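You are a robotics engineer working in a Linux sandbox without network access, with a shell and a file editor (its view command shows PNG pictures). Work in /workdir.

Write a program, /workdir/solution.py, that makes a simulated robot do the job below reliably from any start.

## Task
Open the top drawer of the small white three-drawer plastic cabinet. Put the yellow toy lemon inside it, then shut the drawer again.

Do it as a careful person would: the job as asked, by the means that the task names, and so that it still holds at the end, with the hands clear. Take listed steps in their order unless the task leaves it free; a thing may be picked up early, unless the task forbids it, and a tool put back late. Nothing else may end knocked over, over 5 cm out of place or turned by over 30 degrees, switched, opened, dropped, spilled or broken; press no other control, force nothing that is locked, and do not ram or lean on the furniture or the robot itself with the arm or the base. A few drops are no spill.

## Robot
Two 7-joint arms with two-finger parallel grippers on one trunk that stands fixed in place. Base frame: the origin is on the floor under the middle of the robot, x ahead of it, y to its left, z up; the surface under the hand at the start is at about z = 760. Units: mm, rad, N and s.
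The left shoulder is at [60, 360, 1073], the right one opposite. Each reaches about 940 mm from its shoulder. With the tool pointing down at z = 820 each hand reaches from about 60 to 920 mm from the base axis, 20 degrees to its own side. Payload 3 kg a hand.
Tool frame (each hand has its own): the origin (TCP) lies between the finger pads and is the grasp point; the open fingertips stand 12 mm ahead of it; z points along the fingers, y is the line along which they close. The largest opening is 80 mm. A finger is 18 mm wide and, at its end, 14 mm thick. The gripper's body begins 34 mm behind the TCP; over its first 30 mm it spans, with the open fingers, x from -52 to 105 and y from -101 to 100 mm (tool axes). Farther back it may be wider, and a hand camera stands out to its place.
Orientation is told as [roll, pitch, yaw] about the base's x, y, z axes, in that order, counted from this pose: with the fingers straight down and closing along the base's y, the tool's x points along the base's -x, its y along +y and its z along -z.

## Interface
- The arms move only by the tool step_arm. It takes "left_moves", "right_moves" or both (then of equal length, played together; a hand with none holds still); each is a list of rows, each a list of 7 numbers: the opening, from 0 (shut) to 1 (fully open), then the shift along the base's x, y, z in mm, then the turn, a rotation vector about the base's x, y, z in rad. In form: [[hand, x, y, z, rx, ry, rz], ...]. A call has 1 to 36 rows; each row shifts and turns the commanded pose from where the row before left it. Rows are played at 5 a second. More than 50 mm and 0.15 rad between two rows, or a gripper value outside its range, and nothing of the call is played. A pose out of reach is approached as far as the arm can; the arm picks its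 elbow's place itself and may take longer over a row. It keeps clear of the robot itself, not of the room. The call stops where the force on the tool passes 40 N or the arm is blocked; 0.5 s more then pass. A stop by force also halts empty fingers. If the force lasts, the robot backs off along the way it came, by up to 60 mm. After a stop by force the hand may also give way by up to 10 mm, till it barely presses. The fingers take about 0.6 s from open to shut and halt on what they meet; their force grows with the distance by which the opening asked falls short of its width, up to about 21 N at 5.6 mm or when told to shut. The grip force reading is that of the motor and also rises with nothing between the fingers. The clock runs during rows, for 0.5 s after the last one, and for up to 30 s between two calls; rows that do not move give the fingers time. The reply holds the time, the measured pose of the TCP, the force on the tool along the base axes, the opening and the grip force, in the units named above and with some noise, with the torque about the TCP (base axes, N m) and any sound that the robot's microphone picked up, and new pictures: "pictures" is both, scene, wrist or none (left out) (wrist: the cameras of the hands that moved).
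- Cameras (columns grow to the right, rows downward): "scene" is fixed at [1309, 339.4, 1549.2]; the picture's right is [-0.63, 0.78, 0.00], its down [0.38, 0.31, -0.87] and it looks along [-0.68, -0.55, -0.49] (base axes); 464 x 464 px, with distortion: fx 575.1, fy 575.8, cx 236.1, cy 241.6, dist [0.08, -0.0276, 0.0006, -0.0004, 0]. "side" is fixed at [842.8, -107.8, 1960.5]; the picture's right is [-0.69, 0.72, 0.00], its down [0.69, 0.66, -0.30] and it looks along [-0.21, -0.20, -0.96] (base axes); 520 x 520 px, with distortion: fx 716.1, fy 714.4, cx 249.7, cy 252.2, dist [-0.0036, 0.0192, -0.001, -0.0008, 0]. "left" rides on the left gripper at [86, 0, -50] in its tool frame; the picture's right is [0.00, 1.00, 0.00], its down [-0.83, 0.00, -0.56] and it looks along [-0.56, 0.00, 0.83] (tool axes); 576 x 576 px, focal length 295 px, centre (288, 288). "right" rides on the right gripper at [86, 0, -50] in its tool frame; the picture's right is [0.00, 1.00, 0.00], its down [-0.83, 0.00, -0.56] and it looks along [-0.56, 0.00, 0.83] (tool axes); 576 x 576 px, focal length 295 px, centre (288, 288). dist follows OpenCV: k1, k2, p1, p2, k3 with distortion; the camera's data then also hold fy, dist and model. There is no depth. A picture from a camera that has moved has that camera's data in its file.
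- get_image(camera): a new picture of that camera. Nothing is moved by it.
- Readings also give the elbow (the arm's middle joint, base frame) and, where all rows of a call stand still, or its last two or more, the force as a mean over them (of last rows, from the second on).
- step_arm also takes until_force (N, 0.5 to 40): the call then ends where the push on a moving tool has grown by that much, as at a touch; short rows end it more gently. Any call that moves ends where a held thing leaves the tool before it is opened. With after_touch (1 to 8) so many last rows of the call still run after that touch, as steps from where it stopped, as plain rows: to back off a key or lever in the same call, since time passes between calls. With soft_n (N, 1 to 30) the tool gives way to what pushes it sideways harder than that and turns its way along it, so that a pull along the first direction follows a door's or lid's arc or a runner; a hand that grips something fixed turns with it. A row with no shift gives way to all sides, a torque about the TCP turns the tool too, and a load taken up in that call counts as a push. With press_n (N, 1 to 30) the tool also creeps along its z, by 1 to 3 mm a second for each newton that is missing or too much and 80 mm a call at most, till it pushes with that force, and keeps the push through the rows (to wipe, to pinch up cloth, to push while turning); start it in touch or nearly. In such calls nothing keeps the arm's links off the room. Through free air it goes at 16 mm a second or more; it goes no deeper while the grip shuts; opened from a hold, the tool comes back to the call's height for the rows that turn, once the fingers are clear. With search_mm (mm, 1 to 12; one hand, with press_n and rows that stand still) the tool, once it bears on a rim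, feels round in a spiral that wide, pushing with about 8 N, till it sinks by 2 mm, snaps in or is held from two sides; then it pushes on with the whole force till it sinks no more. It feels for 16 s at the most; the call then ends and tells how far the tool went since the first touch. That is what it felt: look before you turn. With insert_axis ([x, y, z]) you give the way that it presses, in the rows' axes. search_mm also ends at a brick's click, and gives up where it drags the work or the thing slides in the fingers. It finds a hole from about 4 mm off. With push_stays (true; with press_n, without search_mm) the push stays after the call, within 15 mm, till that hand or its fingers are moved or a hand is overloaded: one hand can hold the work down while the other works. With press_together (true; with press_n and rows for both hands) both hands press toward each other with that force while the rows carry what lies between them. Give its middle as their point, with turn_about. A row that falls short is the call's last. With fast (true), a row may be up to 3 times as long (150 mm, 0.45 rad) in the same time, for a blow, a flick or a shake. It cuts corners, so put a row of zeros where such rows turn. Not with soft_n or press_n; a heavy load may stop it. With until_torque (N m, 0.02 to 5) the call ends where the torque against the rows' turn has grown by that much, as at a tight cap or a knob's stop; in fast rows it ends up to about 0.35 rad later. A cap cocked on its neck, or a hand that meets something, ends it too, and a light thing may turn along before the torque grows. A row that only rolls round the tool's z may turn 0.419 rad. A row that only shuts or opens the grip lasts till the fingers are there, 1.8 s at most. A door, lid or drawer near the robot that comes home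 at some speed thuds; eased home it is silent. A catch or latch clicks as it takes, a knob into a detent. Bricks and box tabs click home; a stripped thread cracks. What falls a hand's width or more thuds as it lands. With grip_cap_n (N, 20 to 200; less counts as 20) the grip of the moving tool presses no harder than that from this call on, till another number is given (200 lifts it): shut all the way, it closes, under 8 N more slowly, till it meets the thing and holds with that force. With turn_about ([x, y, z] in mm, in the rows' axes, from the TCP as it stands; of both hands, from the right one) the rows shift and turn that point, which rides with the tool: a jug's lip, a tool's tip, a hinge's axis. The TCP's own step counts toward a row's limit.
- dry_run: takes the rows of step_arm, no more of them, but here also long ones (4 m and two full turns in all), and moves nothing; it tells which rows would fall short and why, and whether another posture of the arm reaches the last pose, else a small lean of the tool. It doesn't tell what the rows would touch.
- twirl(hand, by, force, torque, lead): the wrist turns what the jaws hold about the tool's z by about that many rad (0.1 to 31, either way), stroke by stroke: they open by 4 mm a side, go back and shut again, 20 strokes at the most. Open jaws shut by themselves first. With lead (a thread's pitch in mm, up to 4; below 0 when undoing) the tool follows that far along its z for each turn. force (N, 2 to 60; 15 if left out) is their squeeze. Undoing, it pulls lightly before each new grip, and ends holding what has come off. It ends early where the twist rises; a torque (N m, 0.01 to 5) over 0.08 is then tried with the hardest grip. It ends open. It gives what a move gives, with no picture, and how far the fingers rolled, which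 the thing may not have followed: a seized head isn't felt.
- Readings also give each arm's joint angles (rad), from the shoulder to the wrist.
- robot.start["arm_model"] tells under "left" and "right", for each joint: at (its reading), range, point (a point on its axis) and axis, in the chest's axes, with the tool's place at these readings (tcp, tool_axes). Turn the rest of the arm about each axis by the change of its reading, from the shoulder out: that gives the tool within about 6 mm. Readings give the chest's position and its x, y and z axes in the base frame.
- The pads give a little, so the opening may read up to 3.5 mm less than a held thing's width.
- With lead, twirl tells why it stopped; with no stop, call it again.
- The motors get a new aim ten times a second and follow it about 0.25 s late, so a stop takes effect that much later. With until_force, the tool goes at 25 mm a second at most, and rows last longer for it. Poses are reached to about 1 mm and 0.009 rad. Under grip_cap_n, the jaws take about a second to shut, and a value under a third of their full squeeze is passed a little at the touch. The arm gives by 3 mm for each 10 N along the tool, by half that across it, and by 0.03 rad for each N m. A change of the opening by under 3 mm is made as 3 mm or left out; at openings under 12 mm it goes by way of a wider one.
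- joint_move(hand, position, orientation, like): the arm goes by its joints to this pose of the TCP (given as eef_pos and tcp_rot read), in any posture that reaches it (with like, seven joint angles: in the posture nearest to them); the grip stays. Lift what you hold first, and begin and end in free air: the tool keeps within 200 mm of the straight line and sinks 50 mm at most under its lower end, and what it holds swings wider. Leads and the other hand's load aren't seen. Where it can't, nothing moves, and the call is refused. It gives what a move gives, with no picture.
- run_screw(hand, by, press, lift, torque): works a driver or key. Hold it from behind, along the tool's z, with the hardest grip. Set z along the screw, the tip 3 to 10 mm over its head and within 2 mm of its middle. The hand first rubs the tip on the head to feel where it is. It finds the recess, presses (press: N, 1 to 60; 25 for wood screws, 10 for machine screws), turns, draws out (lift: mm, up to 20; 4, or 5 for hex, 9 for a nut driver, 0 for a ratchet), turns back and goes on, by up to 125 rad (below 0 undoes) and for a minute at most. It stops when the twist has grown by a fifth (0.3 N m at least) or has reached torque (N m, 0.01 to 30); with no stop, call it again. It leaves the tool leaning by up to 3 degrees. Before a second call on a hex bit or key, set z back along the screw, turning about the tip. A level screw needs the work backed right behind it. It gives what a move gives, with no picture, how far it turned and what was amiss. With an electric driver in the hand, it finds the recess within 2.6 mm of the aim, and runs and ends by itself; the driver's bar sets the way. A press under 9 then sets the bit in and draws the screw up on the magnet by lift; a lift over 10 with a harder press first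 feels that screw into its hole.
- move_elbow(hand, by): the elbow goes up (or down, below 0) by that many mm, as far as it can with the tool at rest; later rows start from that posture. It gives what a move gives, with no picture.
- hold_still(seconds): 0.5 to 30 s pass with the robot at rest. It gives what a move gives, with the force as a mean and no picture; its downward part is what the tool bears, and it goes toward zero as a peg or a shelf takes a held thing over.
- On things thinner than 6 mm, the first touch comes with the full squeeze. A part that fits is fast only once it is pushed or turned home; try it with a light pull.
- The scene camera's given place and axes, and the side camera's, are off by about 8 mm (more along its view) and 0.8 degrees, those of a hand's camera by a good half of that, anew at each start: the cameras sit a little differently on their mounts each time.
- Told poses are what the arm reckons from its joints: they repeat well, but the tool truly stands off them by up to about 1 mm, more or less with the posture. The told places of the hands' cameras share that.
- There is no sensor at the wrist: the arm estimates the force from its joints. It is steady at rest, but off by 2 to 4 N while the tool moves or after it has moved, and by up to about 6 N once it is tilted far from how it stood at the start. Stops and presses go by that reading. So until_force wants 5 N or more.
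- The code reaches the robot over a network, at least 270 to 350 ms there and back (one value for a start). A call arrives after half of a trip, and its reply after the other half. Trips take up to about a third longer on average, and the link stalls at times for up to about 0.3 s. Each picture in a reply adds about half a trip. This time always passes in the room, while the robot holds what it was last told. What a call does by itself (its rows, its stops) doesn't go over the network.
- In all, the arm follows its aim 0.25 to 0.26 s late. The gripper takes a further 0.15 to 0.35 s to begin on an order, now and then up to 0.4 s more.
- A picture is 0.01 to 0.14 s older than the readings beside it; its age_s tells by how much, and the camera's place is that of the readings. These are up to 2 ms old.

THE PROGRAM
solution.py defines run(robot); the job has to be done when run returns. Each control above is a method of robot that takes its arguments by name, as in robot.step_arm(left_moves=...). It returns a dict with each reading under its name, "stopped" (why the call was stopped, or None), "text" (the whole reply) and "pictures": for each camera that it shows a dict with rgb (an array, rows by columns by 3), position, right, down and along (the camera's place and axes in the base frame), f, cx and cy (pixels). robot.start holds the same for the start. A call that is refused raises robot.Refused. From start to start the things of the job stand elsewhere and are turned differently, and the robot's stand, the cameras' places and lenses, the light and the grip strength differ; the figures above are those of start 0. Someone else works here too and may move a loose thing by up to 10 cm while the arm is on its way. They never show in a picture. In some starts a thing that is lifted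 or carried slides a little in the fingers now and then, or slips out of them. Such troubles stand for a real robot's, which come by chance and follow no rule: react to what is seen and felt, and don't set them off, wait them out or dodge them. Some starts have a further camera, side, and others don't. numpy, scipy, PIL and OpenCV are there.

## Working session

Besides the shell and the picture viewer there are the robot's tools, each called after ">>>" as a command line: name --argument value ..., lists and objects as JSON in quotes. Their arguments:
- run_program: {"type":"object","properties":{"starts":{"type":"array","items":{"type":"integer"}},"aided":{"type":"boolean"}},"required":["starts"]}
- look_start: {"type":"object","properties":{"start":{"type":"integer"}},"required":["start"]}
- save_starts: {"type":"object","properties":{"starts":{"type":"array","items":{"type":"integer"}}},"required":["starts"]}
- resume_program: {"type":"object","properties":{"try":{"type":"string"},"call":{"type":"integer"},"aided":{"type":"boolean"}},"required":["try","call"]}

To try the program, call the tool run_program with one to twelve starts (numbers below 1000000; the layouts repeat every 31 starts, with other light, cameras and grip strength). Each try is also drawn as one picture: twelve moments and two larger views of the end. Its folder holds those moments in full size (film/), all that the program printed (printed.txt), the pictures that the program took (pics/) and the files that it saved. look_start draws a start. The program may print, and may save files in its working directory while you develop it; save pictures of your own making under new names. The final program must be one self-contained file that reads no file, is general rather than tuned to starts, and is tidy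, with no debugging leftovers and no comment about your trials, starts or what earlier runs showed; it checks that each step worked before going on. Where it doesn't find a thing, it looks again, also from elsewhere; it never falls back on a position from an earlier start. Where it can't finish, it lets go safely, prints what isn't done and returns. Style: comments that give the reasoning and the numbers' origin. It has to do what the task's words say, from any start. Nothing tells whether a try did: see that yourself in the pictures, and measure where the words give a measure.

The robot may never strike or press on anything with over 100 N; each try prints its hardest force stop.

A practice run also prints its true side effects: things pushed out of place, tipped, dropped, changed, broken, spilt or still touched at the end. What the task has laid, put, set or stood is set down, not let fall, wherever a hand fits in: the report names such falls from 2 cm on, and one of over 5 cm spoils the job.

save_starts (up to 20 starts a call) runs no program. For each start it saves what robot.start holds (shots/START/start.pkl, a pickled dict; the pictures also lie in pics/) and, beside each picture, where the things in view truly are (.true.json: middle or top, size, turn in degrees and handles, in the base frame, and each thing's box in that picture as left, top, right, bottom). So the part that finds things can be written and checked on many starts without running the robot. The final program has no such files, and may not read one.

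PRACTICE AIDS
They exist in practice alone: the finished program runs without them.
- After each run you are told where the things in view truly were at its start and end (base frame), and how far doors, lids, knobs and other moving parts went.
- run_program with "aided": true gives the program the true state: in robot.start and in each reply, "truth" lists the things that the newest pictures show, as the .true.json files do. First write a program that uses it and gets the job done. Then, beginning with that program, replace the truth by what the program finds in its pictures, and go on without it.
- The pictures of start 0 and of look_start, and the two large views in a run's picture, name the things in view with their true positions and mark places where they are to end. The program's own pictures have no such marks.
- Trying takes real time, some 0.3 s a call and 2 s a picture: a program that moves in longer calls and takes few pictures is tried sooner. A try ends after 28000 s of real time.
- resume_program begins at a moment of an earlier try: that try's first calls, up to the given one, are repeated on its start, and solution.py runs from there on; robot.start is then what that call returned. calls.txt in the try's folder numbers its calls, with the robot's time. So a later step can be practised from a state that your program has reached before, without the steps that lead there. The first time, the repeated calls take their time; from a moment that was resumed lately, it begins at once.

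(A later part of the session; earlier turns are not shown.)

```bash
cd /workdir && wc -l src/*.py && cat src/p1_head.py src/p2_view.py src/p3_cab.py
```

```text
  135 src/p1_head.py
   88 src/p2_view.py
  215 src/p3_cab.py
  110 src/p4_things.py
  179 src/p5_arm.py
  500 src/p6_job.py
 1227 total
"""Open the top drawer of the plastic cabinet, set the toy lemon into it, shut the drawer.

The cabinet stands loose and slides under about 3 N, which is less than the arm can feel. So
nothing is found by touch: the hand camera measures, the arm moves by position, and every step
is checked by a new look. Only the shapes of things are taken as known, never their places.
The work lies on the right arm's side; the left arm only moves out of the way and helps to look.

Units are mm and rad, in the base frame unless a comment says otherwise.
"""
import itertools
from collections import namedtuple

import cv2
import numpy as np
from scipy import ndimage
from scipy.optimize import least_squares
from scipy.spatial.distance import cdist
from scipy.spatial.transform import Rotation

DEG = np.pi / 180
UP = np.array([0.0, 0.0, 1.0])

# From the robot's description.
TABLE_Z = 760.0
SHOULDER = np.array([60.0, -360.0, 1073.0])     # the right one
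FULL_OPENING = 80.0
TOOL_DOWN = np.diag([-1.0, 1.0, -1.0])          # the tool's axes at roll = pitch = yaw = 0
CAMERA_AT = np.array([86.0, 0.0, -50.0])        # hand camera, in the tool frame
CAMERA_TILT = 34 * DEG                          # of its view, from the tool's z toward the fingers
MAX_ROWS = 36

# The cabinet's own frame: origin in the middle of the lid's top, u out of the front, v = z x u.
# Its sizes were measured on calibrated pictures of it; the drawer travels 210 mm.
LID_HEIGHT = 290.0                              # over the table, with the blocks it stands on
HALF_DEPTH, HALF_WIDTH, BODY_HEIGHT = 162.0, 136.0, 260.0
DRAWER_FRONT, DRAWER_HALF_WIDTH = 154.0, 119.0  # at its rim
DRAWER_WALL = 10.0                              # from there to the inside at its floor: it tapers
RIM_Z, FLOOR_Z = -23.0, -87.0                   # of the top drawer
HANDLE_U, HANDLE_Z = 180.0, -27.0               # tip and mid-plane of its flat, 8 mm thick handle
PULL = 198.0                                    # nearly all the travel: the end stop would drag the cabinet

# The lemon is 70 x 51 mm; without its two small nubs it is an ellipsoid of these half-axes.
LEMON_LONG, LEMON_RADIUS = 32.5, 25.5
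GRIP_ABOVE_CENTRE = 3.0     # still well on the pads, and it keeps the hand higher in the shallow drawer


class Setback(Exception):
    """A step did not work out; the text says what was seen or felt."""


# ---------------------------------------------------------------------------------- geometry

def turn(vector):
    return Rotation.from_rotvec(vector).as_matrix()


def turn_between(before, after):
    return Rotation.from_matrix(after @ before.T).as_rotvec()


def heading(angle):
    return np.array([np.cos(angle), np.sin(angle), 0.0])


def bearing(vector):
    return np.arctan2(vector[1], vector[0])


def grid(*ranges):
    return np.array(list(itertools.product(*ranges)), float)


def span(low, high, step):
    return np.linspace(low, high, int(np.ceil((high - low) / step)) + 1)


def pierces(origin, points, low, high):
    """Whether the lines from the origin through the points pass through the box from low to high."""
    shares = (np.array([low, high], float)[:, None] - origin) / (points - origin + 1e-9)
    return shares.min(axis=0).max(axis=1) < shares.max(axis=0).min(axis=1)


def make_pose(position, yaw, lean=0.0, toward=0.0):
    """A pose is six numbers: the TCP, the fingers' lean from straight down as a level vector,
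    and the yaw. Blending these linearly never winds the wrist the wrong way round, because the
    yaw is kept within half a turn of 1 rad, the middle of what the last joint allows."""
    yaw = (yaw - 1 + np.pi) % (2 * np.pi) - np.pi + 1
    return np.r_[position, lean * heading(toward)[:2], yaw]


def tool_axes(pose):
    return turn([pose[4], -pose[3], 0.0]) @ turn(UP * pose[5]) @ TOOL_DOWN


def pose_from_axes(position, axes):
    lean, toward = np.arccos(np.clip(-axes[2, 2], -1, 1)), bearing(axes[:, 2])
    upright = turn(lean * heading(toward + np.pi / 2)) @ axes
    return make_pose(position, bearing(-upright[:, 0]), lean, toward)


def shifted(pose, shift):
    return np.r_[pose[:3] + shift, pose[3:]]


def backed(pose, distance):
    return shifted(pose, -distance * tool_axes(pose)[:, 2])


def raised(pose, height):
    return shifted(pose, UP * max(0.0, height - pose[2]))


def viewpoint(target, azimuth, slant, distance):
    """The pose from which the hand camera looks at the target along that azimuth and that slant
    from the vertical. The target is put 18 degrees off the picture's middle, away from the fingers."""
    pose = make_pose(np.zeros(3), azimuth, slant + 18 * DEG - CAMERA_TILT, azimuth)
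    camera = target - distance * (np.sin(slant) * heading(azimuth) - np.cos(slant) * UP)
    return shifted(pose, camera - tool_axes(pose) @ CAMERA_AT)


def spread(start, way, step, eased=False):
    """Poses along straight lines through the waypoints, at most `step` mm and 0.12 rad apart
    (a row may turn 0.15). Eased, each line starts and ends at rest."""
    poses = []
    for begin, end in zip([start] + way, way):
        change = end - begin
        count = max(np.linalg.norm(change[:3]) / step,
                    (np.linalg.norm(change[3:5]) + abs(change[5])) / 0.12, 1.0)
        shares = np.linspace(0, 1, int(np.ceil(count * (np.pi / 2 if eased else 1))) + 1)[1:]
        if eased:
            shares = (1 - np.cos(np.pi * shares)) / 2
        poses.extend(begin + share * change for share in shares)
    return poses


# ---------------------------------------------------------------------------------- pictures

class View:
    """One picture with its camera. `opening` is given for hand cameras, to mask the fingers."""

    def __init__(self, picture, opening=None):
        self.focal = np.array([picture["f"], picture.get("fy", picture["f"])], float)
        self.centre = np.array([picture["cx"], picture["cy"]], float) - 0.5   # pixel middles count whole
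        rgb = np.ascontiguousarray(picture["rgb"], np.uint8)
        if "dist" in picture:
            lens = np.diag([*self.focal, 1.0])
            lens[:2, 2] = self.centre
            rgb = cv2.undistort(rgb, lens, np.array(picture["dist"], float))
        self.colour = cv2.GaussianBlur(rgb.astype(np.float32), (0, 0), 0.7)
        self.told_position = np.array(picture["position"], float)
        self.told_axes = Rotation.from_matrix(
            np.column_stack([picture[name] for name in ("right", "down", "along")])).as_matrix()
        self.remount(np.zeros(6))
        self.usable = np.ones(rgb.shape[:2], np.uint8)
        if opening is not None:
            self.mask_fingers(opening / 2)
        self.table = self.table_colour()

    def remount(self, error):
        """Correct the told camera by a shift and a turn in its own axes."""
        self.position = self.told_position + self.told_axes @ error[:3]
        self.axes = self.told_axes @ turn(error[3:])

    def mask_fingers(self, half_opening):
        """The fingers' outline is grown by 9 to 12 mm, which covers the camera's mounting error."""
        sin, cos = np.sin(CAMERA_TILT), np.cos(CAMERA_TILT)
        to_camera = np.array([[0, 1, 0], [-cos, 0, -sin], [-sin, 0, cos]])
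        for side in (1, -1):
            corners = np.array([(x, side * (half_opening + y), z) for x in (-18, 18)
                                for y, z in ((-12, 20), (24, 20), (-12, -30), (45, -30))])
            local = (corners - CAMERA_AT) @ to_camera.T
            pixels = self.centre + self.focal * local[:, :2] / local[:, 2:]
            cv2.fillConvexPoly(self.usable, cv2.convexHull(pixels.astype(np.int32)), 0)
        self.usable[int(self.centre[1] + 0.85 * self.focal[1]):] = 0    # the gripper's body

    def project(self, points):
        """Pixels of points; those behind the camera land outside the picture."""
        local = (points - self.position) @ self.axes
        pixels = self.centre + self.focal * local[..., :2] / np.maximum(local[..., 2:], 1.0)
        return np.where(local[..., 2:] > 20, pixels, -1000.0)

    def rays(self, pixels):
        local = np.column_stack([(pixels - self.centre) / self.focal, np.ones(len(pixels))])
        return local @ self.axes.T / np.linalg.norm(local, axis=1, keepdims=True)

    @staticmethod
    def read(image, pixels, order=0):
        return ndimage.map_coordinates(image, [pixels[..., 1], pixels[..., 0]], order=order, cval=0)

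    def shows(self, points, mask=None):
        """Whether the points are in the usable picture and, if one is given, in that mask."""
        image = self.usable if mask is None else self.usable * mask
        return self.read(image, self.project(points)) > 0

    def table_colour(self):
        """Light and colour cast differ between pictures, so all colours are judged against the
        wooden table top in the same picture: the median of the coloured pixels where it must be."""
        points = grid(span(300, 1000, 25), span(-600, 400, 25), [TABLE_Z])
        columns, rows = self.project(points[self.shows(points)]).round().astype(int).T
        colours = self.colour[rows, columns]
        colours = colours[colours[:, 2] < 0.75 * colours[:, 0]]
        return np.median(colours, axis=0) if len(colours) >= 10 else None

    def mask(self, kind):
        """Pixels that are 'white', 'dark', 'yellow' or 'table'; none if no table is in view."""
        if self.table is None:
            return np.zeros(self.usable.shape, np.uint8)
        red, green, blue = np.moveaxis(self.colour + 1, 2, 0)
        brightest = self.colour.max(axis=2) / self.table[0]
        table_green, table_blue = self.table[1:] / self.table[0]
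        if kind == "white":         # the grey floor is about half as bright as the table's red
            found = (brightest > 0.62) & (blue > 0.75 * red) & (blue > 0.75 * green)
        elif kind == "dark":
            found = brightest < 0.35
        elif kind == "yellow":      # (G - B) / R is 0.25 to 0.3 higher on the lemon than on wood
            found = (((green - blue) / red > table_green - table_blue + 0.14)
                     & (green < 1.05 * red) & (brightest > 0.3))
        else:                       # by colour ratios, so that shadows count as table
            found = ((abs(green / red - table_green) < 0.1) & (abs(blue / red - table_blue) < 0.16)
                     & (brightest > 0.3))
        return found.astype(np.uint8)


# ---------------------------------------------------------------------------------- the cabinet

OUTLINE, RAIL, LOWER_HANDLE, TOP_HANDLE, RIM = range(5)     # the last two slide with the top drawer


def cabinet_edges():
    """Points on the edges at which the white plastic ends against something darker, in the
    cabinet's frame. A rounded edge is given by its axis and radius, so that its outline can be
    worked out for any camera. Returns points, tangents, radii, outward hints and kinds."""
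    parts = []

    def add(u, v, z, radius, outward, kind):
        points = np.column_stack(np.broadcast_arrays(u, v, z)).astype(float)
        tangents = np.gradient(points, axis=0)
        tangents /= np.linalg.norm(tangents, axis=1, keepdims=True)
        count = len(points)
        parts.append((points, tangents, np.full(count, radius),
                      np.broadcast_to(outward, (count, 3)), np.full(count, kind)))

    across = np.linspace(-108, 108, 19)
    bow = 6.5 * (across / 115) ** 2                 # the front bulges by 6.5 mm
    add(152.3 - bow, across, -7.9, 7.9, [1, 0, 1], OUTLINE)                 # lid: front, back
    add(-155.6, across, -7.9, 7.9, [-1, 0, 1], OUTLINE)
    for side in (1, -1):
        add(np.linspace(-135, 130, 19), side * 128.6, -7.9, 7.9, [0, side, 1], OUTLINE)
        for u in (136.5, -150.4):                                           # corner posts
            add(u, side * 121.0, np.linspace(-22, -240, 19), 14.3, [np.sign(u), side, 0], OUTLINE)
        add(np.linspace(-30, 135, 15), side * 117.3, -24.7, 1.7, [0, side, 0], RIM)
        add(152.3, side * np.linspace(60, 100, 5), -24.7, 1.7, [1, 0, 0], RIM)
    arc = np.linspace(-0.7, 0.7, 15)
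    for level in range(3):
        drop = 80.7 * level                                                 # the drawers' pitch
        if level < 2:
            add(157.3 - bow, across, -93.7 - drop, 0.0, [1, 0, -1], RAIL)
        add(122.0 + 55.1 * np.cos(arc), 55.1 * np.sin(arc), -21.8 - drop, 3.0,
            np.column_stack([np.cos(arc), np.sin(arc), -np.ones(15)]),
            LOWER_HANDLE if level else TOP_HANDLE)
    return [np.concatenate(column) for column in zip(*parts)]


class Cabinet:
    """Where the cabinet stands and how far its top drawer is out.

    `state` is x, y, z, yaw and the drawer's slide, then the six mounting errors of the right
    hand's camera. These reach 9 mm and 1 degree, more than the handle forgives, and come out of
    the same fit because the hand turns a good deal between the pictures."""

    POINTS, TANGENTS, RADII, OUTWARD, KINDS = cabinet_edges()
    EVERYTHING = [0, 1, 2, 3, 5, 6, 7, 8, 9, 10]        # parts of the state that a fit may change
    STAND, STAND_AND_SLIDE = [0, 1, 3], [0, 1, 3, 4]

    def __init__(self, state):
        self.state = np.array(state, float)

    yaw = property(lambda self: self.state[3])
    slide = property(lambda self: self.state[4])
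    mount = property(lambda self: self.state[5:])
    out = property(lambda self: heading(self.yaw))

    def to_base(self, points):
        return np.asarray(points, float) @ turn(UP * self.yaw).T + self.state[:3]

    def to_local(self, points):
        return (points - self.state[:3]) @ turn(UP * self.yaw)

    @classmethod
    def find(cls, views, known=None):
        """The cabinet from scratch, or None; of a known one the height, the slide and the camera's
        mount are kept.

        A spot belongs to its footprint if the upright column over it looks white from foot to lid
        in all views. The cabinet's rectangle is matched to that; then each of its sides is tried
        as the front, and the edges of the handles decide."""
        xs, ys = span(300, 1500, 10), span(-900, 600, 10)
        columns = grid(xs, ys, TABLE_Z + span(40, LID_HEIGHT, 30)).reshape(len(xs), len(ys), -1, 3)
        white, seen = True, False
        for view in views:
            mask = cv2.dilate(view.mask("white"), np.ones((7, 7), np.uint8))    # bridges the seams
            visible = view.shows(columns)
            white &= (view.shows(columns, mask) | ~visible).all(axis=2)
            seen |= visible.all(axis=2)
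        footprint = (white & seen).astype(np.float32)
        offsets = grid(span(-250, 250, 10), span(-250, 250, 10), [0])
        matches = []
        for yaw in np.arange(0, np.pi, 3 * DEG):
            beyond = (abs(offsets @ turn(UP * yaw))[:, :2] - [HALF_DEPTH, HALF_WIDTH]).max(axis=1)
            kernel = (1.0 * (beyond < 0) - ((beyond >= 0) & (beyond < 40))) / np.sum(beyond < 0)
            score = cv2.filter2D(footprint, -1, kernel.reshape(51, 51), borderType=cv2.BORDER_CONSTANT)
            i, j = np.unravel_index(score.argmax(), score.shape)
            matches.append((score[i, j], xs[i], ys[j], yaw))
        _, x, y, yaw = max(matches)
        state = np.r_[0, 0, TABLE_Z + LID_HEIGHT, np.zeros(8)] if known is None else known.state
        best, best_share = None, 0.5
        for front in yaw + np.arange(4) * np.pi / 2:
            cabinet = cls(np.r_[x, y, state[2], front, state[4:]])
            cabinet.fit(views, cls.STAND, (24, 16, 10, 6), [OUTLINE])
            cabinet.fit(views, cls.EVERYTHING if known is None else cls.STAND, (8, 5, 3), [OUTLINE, RAIL, LOWER_HANDLE])
            share = min(cabinet.agreement(views, kind) for kind in (OUTLINE, LOWER_HANDLE))
            if share > best_share and np.linalg.norm(cabinet.mount[:3]) < 25:   # five times the usual error
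                best, best_share = cabinet, share
        for view in views:
            view.remount(state[5:] if best is None else best.mount)
        return best

    def outline(self, view):
        """The edge points as this camera sees them, with their tangents and outward normals."""
        axes = turn(UP * self.yaw)
        points = self.to_base(self.POINTS + np.outer(self.KINDS >= TOP_HANDLE, [self.slide, 0, 0]))
        tangents = self.TANGENTS @ axes.T
        normals = np.cross(tangents, points - view.position)
        normals /= np.linalg.norm(normals, axis=1, keepdims=True)
        normals *= np.sign(np.sum(normals * (self.OUTWARD @ axes.T), axis=1, keepdims=True))
        return points + normals * self.RADII[:, None], tangents, normals

    def match(self, view, reach):
        """Look for each edge within `reach` pixels across it. Returns which are expected in this
        view, the pixels where they are predicted, the directions searched, how far along these
        they lie, and their contrast (0 where none was found)."""
        points, tangents, normals = self.outline(view)
        pixels = view.project(points)
        along = view.project(points + tangents) - pixels
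        along /= np.linalg.norm(along, axis=1, keepdims=True) + 1e-9
        across = along[:, ::-1] * [-1, 1]
        across *= np.sign(np.sum(across * (view.project(points + normals) - pixels), axis=1))[:, None]

        # Outline edges count only on the silhouette and not behind the milky drawer, those of the
        # front only from before and above, and the rim only where it stands out.
        camera, local = self.to_local(view.position), self.to_local(points)
        covered = (pierces(camera, local, (-159, -130, -255), (146, 130, -4))
                   | pierces(camera, local, (0, -DRAWER_HALF_WIDTH, FLOOR_Z), (146 + self.slide, DRAWER_HALF_WIDTH, RIM_Z)))
        sight = camera - local
        from_above = (sight[:, 2] > 0.15 * np.linalg.norm(sight, axis=1)) & (camera[0] > HANDLE_U)
        expected = np.where(self.KINDS == OUTLINE, ~covered, from_above) & ((self.KINDS != RIM) | (local[:, 0] > 175))
        for side in (1, -1):
            expected &= view.read(view.usable, pixels + side * (reach + 2) * across) > 0

        # The blue channel has the most contrast between white plastic and wood.
        steps = np.arange(-reach - 1, reach + 1.1, 0.5)
        line = pixels[:, None] + across[:, None] * steps[:, None]
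        profile = sum(view.read(view.colour[..., 2], line + k * along[:, None], 1) for k in (-1.5, 0, 1.5)) / 3
        fall, steps = profile[:, :-2] - profile[:, 2:], steps[1:-1]
        each, last = np.arange(len(points)), len(steps) - 2
        peak = np.clip(np.argmax(fall * np.exp(-0.5 * (steps / reach) ** 2), axis=1), 1, last)
        for _ in range(2):      # the weighting favours near edges but must not shift them
            here = fall[each, peak]
            peak = np.clip(peak + (fall[each, peak + 1] > here) - (fall[each, peak - 1] > here), 1, last)
        before, top, after = (fall[each, peak + k] for k in (-1, 0, 1))
        found = expected & (top > 3) & (top >= before) & (top >= after)     # 3 is above the grain
        offsets = steps[peak] + 0.25 * (before - after) / np.minimum(before - 2 * top + after, -1e-6)
        return expected, pixels, across, np.where(found, offsets, 0.0), top * found

    def fit(self, views, free, reaches, kinds=range(5)):
        """Move the free parts of the state till the edges lie on the pictures, searching ever nearer."""
        def apply(values):
            self.state[free] = values
            for view in views:
                view.remount(self.mount)

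        def misfit(values, targets):
            apply(values)
            errors = [np.sum((view.project(self.outline(view)[0]) - pixels) * across, axis=1)[used]
                      for view, (used, pixels, across) in zip(views, targets)]
            # The mount is expected within 5 mm and 0.008 rad, as the robot's description says.
            return np.concatenate(errors + [self.mount[:3] / 5, self.mount[3:] / 0.008])

        scales = np.array([1, 1, 1, 0.005, 1, 1, 1, 1, 0.003, 0.003, 0.003])[free]
        apply(self.state[free])
        for reach in reaches:
            targets = []
            for view in views:
                _, pixels, across, offsets, contrast = self.match(view, reach)
                targets.append(((contrast > 0) & np.isin(self.KINDS, kinds),
                                pixels + across * offsets[:, None], across))
            apply(least_squares(misfit, self.state[free], args=(targets,), loss="cauchy",
                                f_scale=reach / 5, x_scale=scales, max_nfev=25).x)

    def agreement(self, views, *kinds):
        """The share of the expected edge points of these kinds that the pictures show within 1.5 pixels."""
        hits = total = 0
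        for view in views:
            expected, _, _, offsets, contrast = self.match(view, 3)
            expected &= np.isin(self.KINDS, kinds)
            hits += np.sum(expected & (contrast > 0) & (abs(offsets) < 1.5))
            total += np.sum(expected)
        return hits / max(total, 10)

    def find_slide(self, views):
        """Try the top handle along the whole travel and keep the place where its edge shows best.
        Contrast is capped, so that a whole faint arc counts for more than a strong edge crossing it."""
        def evidence(slide):
            self.state[4] = slide
            return sum(np.minimum(self.match(view, 2)[4], 10)[self.KINDS == TOP_HANDLE].sum() for view in views)

        self.state[4] = max(span(0, 210, 2), key=evidence)

    def drawer_points(self, step, heights):
        """Points along the inner and outer faces of the top drawer's walls, where it stands out."""
        points = []
        for inset in (0, DRAWER_WALL):
            front, side = DRAWER_FRONT + self.slide - inset, DRAWER_HALF_WIDTH - inset
            points += [grid([front], span(-side, side, step), heights),
                       grid(span(min(DRAWER_FRONT, front), front, step), (-side, side), heights)]
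        return self.to_base(np.vstack(points))

    def obstacle(self):
        """Points on the surface of the cabinet, the top drawer and its handle."""
        us, vs = span(-HALF_DEPTH, HALF_DEPTH, 18), span(-HALF_WIDTH, HALF_WIDTH, 18)
        zs = span(-BODY_HEIGHT, 0, 18)
        front = DRAWER_FRONT + self.slide
        local = [grid(us, vs, [0]), grid(us, vs[[0, -1]], zs), grid([HALF_DEPTH], vs, zs),
                 grid(span(min(DRAWER_FRONT, front), front, 18), span(-110, 110, 18), [FLOOR_Z - 3]),
                 grid([front + 12, HANDLE_U + self.slide], span(-30, 30, 10), [RIM_Z])]
        return np.vstack([self.to_base(np.vstack(local)), self.drawer_points(15, span(FLOOR_Z, RIM_Z, 16))])
```

```bash
cd /workdir && cat src/p4_things.py src/p5_arm.py
```

```text
# ---------------------------------------------------------------------------------- other things

def find_pole(views):
    """Spheres (x, y, z, radius) round the black camera stand on the table, or none.

    It is the one upright line that is dark and has table on both sides of it in several views."""
    xs, ys = span(150, 1000, 5), span(-800, 100, 5)
    columns = grid(xs, ys, TABLE_Z + span(30, 210, 20)).reshape(len(xs), len(ys), -1, 3)
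    shares = []
    for view in views:
        sideways = np.cross(columns - view.position, UP)
        sideways *= 30 / (np.linalg.norm(sideways, axis=-1, keepdims=True) + 1e-9)
        table = view.mask("table")
        rod = (view.shows(columns, view.mask("dark")) & view.shows(columns + sideways, table)
               & view.shows(columns - sideways, table))
        shares.append(rod.mean(axis=2))
    score = ndimage.uniform_filter(np.sort(shares, axis=0)[-2], 3)      # two views must agree
    if score.max() < 0.25:
        return np.zeros((0, 4))
    i, j = np.unravel_index(score.argmax(), score.shape)
    # The rod's clamps are 40 mm across. The camera and its head, 410 to 530 mm up, are out of the
    # hand camera's view; they stay within 65 mm of the rod's line.
    rod = grid([xs[i]], [ys[j]], TABLE_Z + span(0, 440, 10), [20])
    return np.vstack([rod, grid([xs[i]], [ys[j]], TABLE_Z + span(450, 500, 25), [65])])


def find_clutter(views, around, reach):
    """Points near a place that may be taken up by things on the table: those that no view shows
    as bare table (or lemon). It errs on the side of too much, behind and over things."""
    offsets = span(-reach, reach, 8)
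    points = grid(around[0] + offsets, around[1] + offsets, TABLE_Z + span(8, 104, 12))
    taken, seen = np.ones(len(points), bool), np.zeros(len(points), bool)
    for view in views:
        if view.table is None:
            continue
        bare = cv2.morphologyEx(view.mask("table") | view.mask("yellow"), cv2.MORPH_CLOSE,
                                np.ones((5, 5), np.uint8))      # scratches are no things
        taken &= ~view.shows(points, bare)
        seen |= view.shows(points)
    # Things stand on the table: a point counts only if those under it do too.
    standing = np.logical_and.accumulate((taken & seen).reshape(len(offsets) ** 2, -1), axis=1)
    return points[standing.ravel()]


def patch_outlines(view, mask, usable):
    """For each patch of the mask, rays along that part of its outline which is in the usable picture."""
    mask = cv2.morphologyEx(mask, cv2.MORPH_OPEN, np.ones((3, 3), np.uint8))
    inside = cv2.erode(usable, np.ones((5, 5), np.uint8), borderValue=0)
    outlines = []
    for contour in cv2.findContours(mask, cv2.RETR_EXTERNAL, cv2.CHAIN_APPROX_NONE)[0]:
        if cv2.contourArea(contour) < 60:   # a lemon 1.5 m away is larger than that
            continue
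        pixels = contour[:, 0].astype(float)
        outward = pixels - pixels.mean(axis=0)      # the true outline is half a pixel farther out
        pixels += 0.5 * outward / (np.linalg.norm(outward, axis=1, keepdims=True) + 1e-9)
        own = view.read(inside, pixels) > 0
        if own.mean() > 0.3:
            outlines.append(view.rays(pixels[own][::max(1, own.sum() // 80)]))
    return outlines


def lemon_misfit(centre, axis, origin, rays):
    """By how many mm the rays miss grazing the lemon. Squeezing space along its axis makes it a ball."""
    squeeze = np.eye(3) - (1 - LEMON_RADIUS / LEMON_LONG) * np.outer(axis, axis)
    rays = rays @ squeeze
    distance = np.linalg.norm(np.cross(rays, squeeze @ (centre - origin)), axis=1)
    return distance / np.linalg.norm(rays, axis=1) - LEMON_RADIUS


def find_lemon(view, ground):
    """Centre and yaw of the lemon lying on a surface at that height, or None.

    Each yellow patch is fitted as a lemon; its size in the picture must suit its distance, which
    rules out yellow lids and blocks, and a lemon that lies at another height."""
    best, best_error = None, 1.0
    for rays in patch_outlines(view, view.mask("yellow"), view.usable):
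        middle, height = rays.mean(axis=0), ground + LEMON_RADIUS
        if middle[2] > -0.2:
            continue
        guess = view.position + middle * (height - view.position[2]) / middle[2]

        def misfit(values, rays=rays, height=height):
            return lemon_misfit(np.r_[values[:2], height], heading(values[2]), view.position, rays)

        fit = min((least_squares(misfit, np.r_[guess[:2], yaw], loss="soft_l1", x_scale=[1, 1, 0.1])
                   for yaw in (0.0, 1.0, 2.0)), key=lambda result: result.cost)
        # Allowed are 1 mm for the lemon's true shape and 0.6 pixels. A small patch also fits along
        # the lemon's rim, so the patch's middle must be near the lemon's as well.
        error = np.median(abs(fit.fun)) / (1 + 0.6 * np.linalg.norm(guess - view.position) / view.focal[0])
        if error < best_error and np.linalg.norm(fit.x[:2] - guess[:2]) < 15:
            best, best_error = (np.r_[fit.x[:2], height], fit.x[2]), error
    return best


def held_lemon(view, pose):
    """The centre of the lemon between the fingers, in the tool frame; without a good fit it is
    taken to be as it was gripped. In the hand's shade it is told by having no blue in it."""
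    red, green, blue = np.moveaxis(view.colour, 2, 0)
    mask = view.mask("yellow") | ((blue < 0.17 * red) & (green > 0.54 * red) & (red > 15))
    axes, gripped = tool_axes(pose), np.array([0.0, 0.0, GRIP_ABOVE_CENTRE])
    best, best_error = gripped, 2.0
    for rays in patch_outlines(view, mask, np.ones_like(mask)):
        fit = least_squares(lambda centre, rays=rays: lemon_misfit(pose[:3] + axes @ centre, axes[:, 0], view.position, rays),
                            gripped, loss="cauchy")
        error = np.median(abs(fit.fun))
        if error < best_error and np.linalg.norm(fit.x) < 30:   # farther out it could not be held
            best, best_error = fit.x, error
    return best


# ---------------------------------------------------------------------------------- the arm

class ArmModel:
    """The right arm's chain and bulk, to rehearse a move before it is made."""

    # Spheres on the forearm, which bulges to one side: back from the wrist, sideways, radius.
    FOREARM = np.array([(320, 0, 60), (270, 0, 60), (220, 10, 58), (180, 52, 45),
                        (130, 82, 36), (70, 92, 36), (0, 82, 52), (0, 0, 52)], float)
    STRAIGHT_ELBOW = 0.467      # the fourth joint's reading with the arm stretched out

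    def __init__(self, start):
        model = start["arm_model"]["right"]
        chest, origin = np.array(start["chest axes"], float).T, np.array(start["chest position"], float)
        self.at, self.range = np.array(model["at"], float), np.array(model["range"], float)
        self.range[3, 0] = self.STRAIGHT_ELBOW + 0.15
        self.points = np.array(model["point"]) @ chest.T + origin
        self.axes = np.array(model["axis"]) @ chest.T
        self.axes /= np.linalg.norm(self.axes, axis=1, keepdims=True)
        self.tcp = chest @ model["tcp"] + origin
        self.tool = Rotation.from_matrix(chest @ np.array(model["tool_axes"]).T).as_matrix()

    def forward(self, joints):
        """TCP, tool axes, and each joint's point and axis."""
        rotation, shift, points, axes = np.eye(3), np.zeros(3), [], []
        for point, axis, step in zip(self.points, self.axes, turn(self.axes * (joints - self.at)[:, None])):
            points.append(rotation @ point + shift)
            axes.append(rotation @ axis)
            shift = shift + rotation @ (point - step @ point)
            rotation = rotation @ step
        return rotation @ self.tcp + shift, rotation @ self.tool, np.array(points), np.array(axes)

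    def linearise(self, joints, pose):
        """The Jacobian and the way left to the pose, both in m and rad."""
        tcp, tool, points, axes = self.forward(joints)
        return (np.vstack([np.cross(axes, tcp - points).T / 1000, axes.T]),
                np.r_[(pose[:3] - tcp) / 1000, turn_between(tool, tool_axes(pose))])

    def follow(self, joints, pose):
        """The joints at a nearby pose, or None if it is out of reach. Like the real arm away from
        its limits, it takes the least joint motion."""
        for _ in range(4):
            jacobian, error = self.linearise(joints, pose)
            if np.linalg.norm(error) < 0.002:
                return joints
            joints = joints + jacobian.T @ np.linalg.solve(jacobian @ jacobian.T + 1e-4 * np.eye(6), error)
        return None

    def swing(self, joints):
        """How far the elbow is swung from the top to the left, about the line from shoulder to wrist."""
        shoulder, elbow, wrist = self.forward(joints)[2][[1, 3, 4]]
        line = (wrist - shoulder) / np.linalg.norm(wrist - shoulder)
        left = np.cross(UP, line)
        return np.arctan2((elbow - shoulder) @ left, (elbow - shoulder) @ np.cross(line, left))

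    def swung(self, joints, pose, angle):
        """The posture at the same pose with the elbow swung to that angle, or None."""
        for _ in range(25):
            left_to_go = angle - self.swing(joints)
            if abs(left_to_go) < DEG:
                return joints
            idle = np.linalg.svd(self.linearise(joints, pose)[0])[2][-1]    # moves the tool not at all
            rate = (self.swing(joints + 0.01 * idle) - self.swing(joints)) / 0.01
            joints = self.follow(joints + np.clip(left_to_go / rate, -0.15, 0.15) * idle, pose)
            if joints is None:
                break
        return None

    def joint_room(self, joints):
        """How far the nearest joint is from its limit, in rad."""
        return min((joints - self.range[:, 0]).min(), (self.range[:, 1] - joints).min())

    def arm_gap(self, joints, obstacles):
        tcp, tool, points, axes = self.forward(joints)
        centres = np.vstack([points[1] + np.outer([0.4, 0.7], points[2] - points[1]),
                             points[3] + np.outer([-55, 0, 55], axes[3]),
                             points[4] + self.FOREARM[:, :2] @ [-axes[4], axes[5]],
                             tcp - np.outer([245, 207, 170, 130], tool[:, 2])])
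        return sphere_gap(centres, np.r_[[62] * 5, self.FOREARM[:, 2], [50] * 4], obstacles)


def sphere_gap(centres, radii, obstacles):
    """The least distance from some spheres to the obstacles, which are spheres (x, y, z, radius) too."""
    return (cdist(obstacles[:, :3], centres) - radii - obstacles[:, 3:]).min(initial=np.inf)


def stretch(pose):
    """About how far the wrist is from the shoulder; the arm is straight at 719 mm. The wrist lies
    207 mm behind the TCP and 88 mm to the side that the forearm comes from."""
    axis = tool_axes(pose)[:, 2]
    line = pose[:3] - 207 * axis - SHOULDER
    return np.hypot(line @ axis, np.linalg.norm(np.cross(line, axis)) - 88)


def hand_boxes(opening, loaded=False):
    """The hand as boxes (from, to) in the tool frame, after the robot's description: its body, the
    block on its back, the camera, the fingers (which thicken toward the root) and the lemon."""
    half = opening / 2
    boxes = [((-32, -102, -100), (32, 102, -34)), ((-52, -25, -80), (-32, 25, -34)),
             ((32, -25, -80), (105, 25, -34)),
             ((-9, half, -10), (9, half + 14, 12)), ((-9, -half - 14, -10), (9, -half, 12)),
             ((-11, half, -34), (11, half + 26, -10)), ((-11, -half - 26, -34), (11, -half, -10))]
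    return np.array(boxes + [((-38, -26, -25), (38, 26, 32))] * loaded, float)


def hand_gap(pose, boxes, obstacles):
    """The least distance from the hand to spheres (x, y, z, radius), counted up to 60 mm."""
    local = (obstacles[:, :3] - pose[:3]) @ tool_axes(pose)
    near = np.linalg.norm(local, axis=1) - obstacles[:, 3] < 210
    beyond = np.maximum(boxes[:, 0, None] - local[near], local[near] - boxes[:, 1, None])
    distance = np.linalg.norm(np.maximum(beyond, 0), axis=2) + np.minimum(beyond.max(axis=2), 0)
    return (distance - obstacles[near, 3]).min(initial=60.0)


def hand_height(pose, boxes):
    """How far the hand's lowest corner is over the table."""
    return pose[2] + (boxes * tool_axes(pose)[2]).min(axis=1).sum(axis=1).min() - TABLE_Z


def as_spheres(points):
    return np.column_stack([points, np.zeros(len(points))])


class Hand:
    """One hand: its latest readings, and moves given as poses."""

    def __init__(self, robot, side):
        self.robot, self.side, self.reply = robot, side, robot.start
        self.asked = self.opening

    def reading(self, name):
        return np.array(self.reply[f"{self.side}_{name}"], float)

    opening = property(lambda self: float(self.reading("opening")))
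    joints = property(lambda self: self.reading("joint angles"))

    @property
    def pose(self):
        axes = Rotation.from_euler("xyz", self.reading("tcp_rot")).as_matrix() @ TOOL_DOWN
        return pose_from_axes(self.reading("eef_pos"), axes)

    def play(self, poses, **options):
        """Send the poses as rows. Each call is reckoned from the measured pose, so errors don't add up."""
        grip = min(1.0, self.asked / FULL_OPENING)
        for first in range(0, len(poses), MAX_ROWS):
            part = poses[first:first + MAX_ROWS]
            rows = [np.r_[grip, after[:3] - before[:3], turn_between(tool_axes(before), tool_axes(after))].tolist()
                    for before, after in zip([self.pose] + part, part)]
            self.reply = self.robot.step_arm(**{f"{self.side}_moves": rows}, **options)
            if self.reply["stopped"]:
                raise Setback(f"the {self.side} arm was stopped: {self.reply['stopped']}")

    def move(self, way, step=40, **options):
        """Go through the waypoints at up to `step` mm a row; two still rows let the arm settle."""
        self.play(spread(self.pose, way, step, eased=True) + [way[-1]] * 2, **options)
        miss = np.linalg.norm(self.pose[:3] - way[-1][:3])
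        if miss > 12:
            raise Setback(f"the {self.side} hand fell {miss:.0f} mm short of its goal")

    def change_posture(self, joints):
        self.reply = self.robot.joint_move(hand=self.side, position=self.reading("eef_pos").tolist(),
                                           orientation=self.reading("tcp_rot").tolist(), like=joints.tolist())
        if self.reply["stopped"]:
            raise Setback(f"the {self.side} arm was stopped: {self.reply['stopped']}")

    def move_exactly(self, pose, step=15):
        """A move ends up to 3 mm off; a short second one takes that out."""
        self.move([pose], step)
        if np.linalg.norm(self.pose[:3] - pose[:3]) > 0.7:
            self.move([pose], step)

    def set_opening(self, width):
        """Five rows cover the gripper's delay; the first lasts till the fingers are there."""
        self.asked = width
        self.play([self.pose] * 5)

    def look(self):
        return View(self.robot.get_image(camera=self.side)["pictures"][self.side], self.opening)
```

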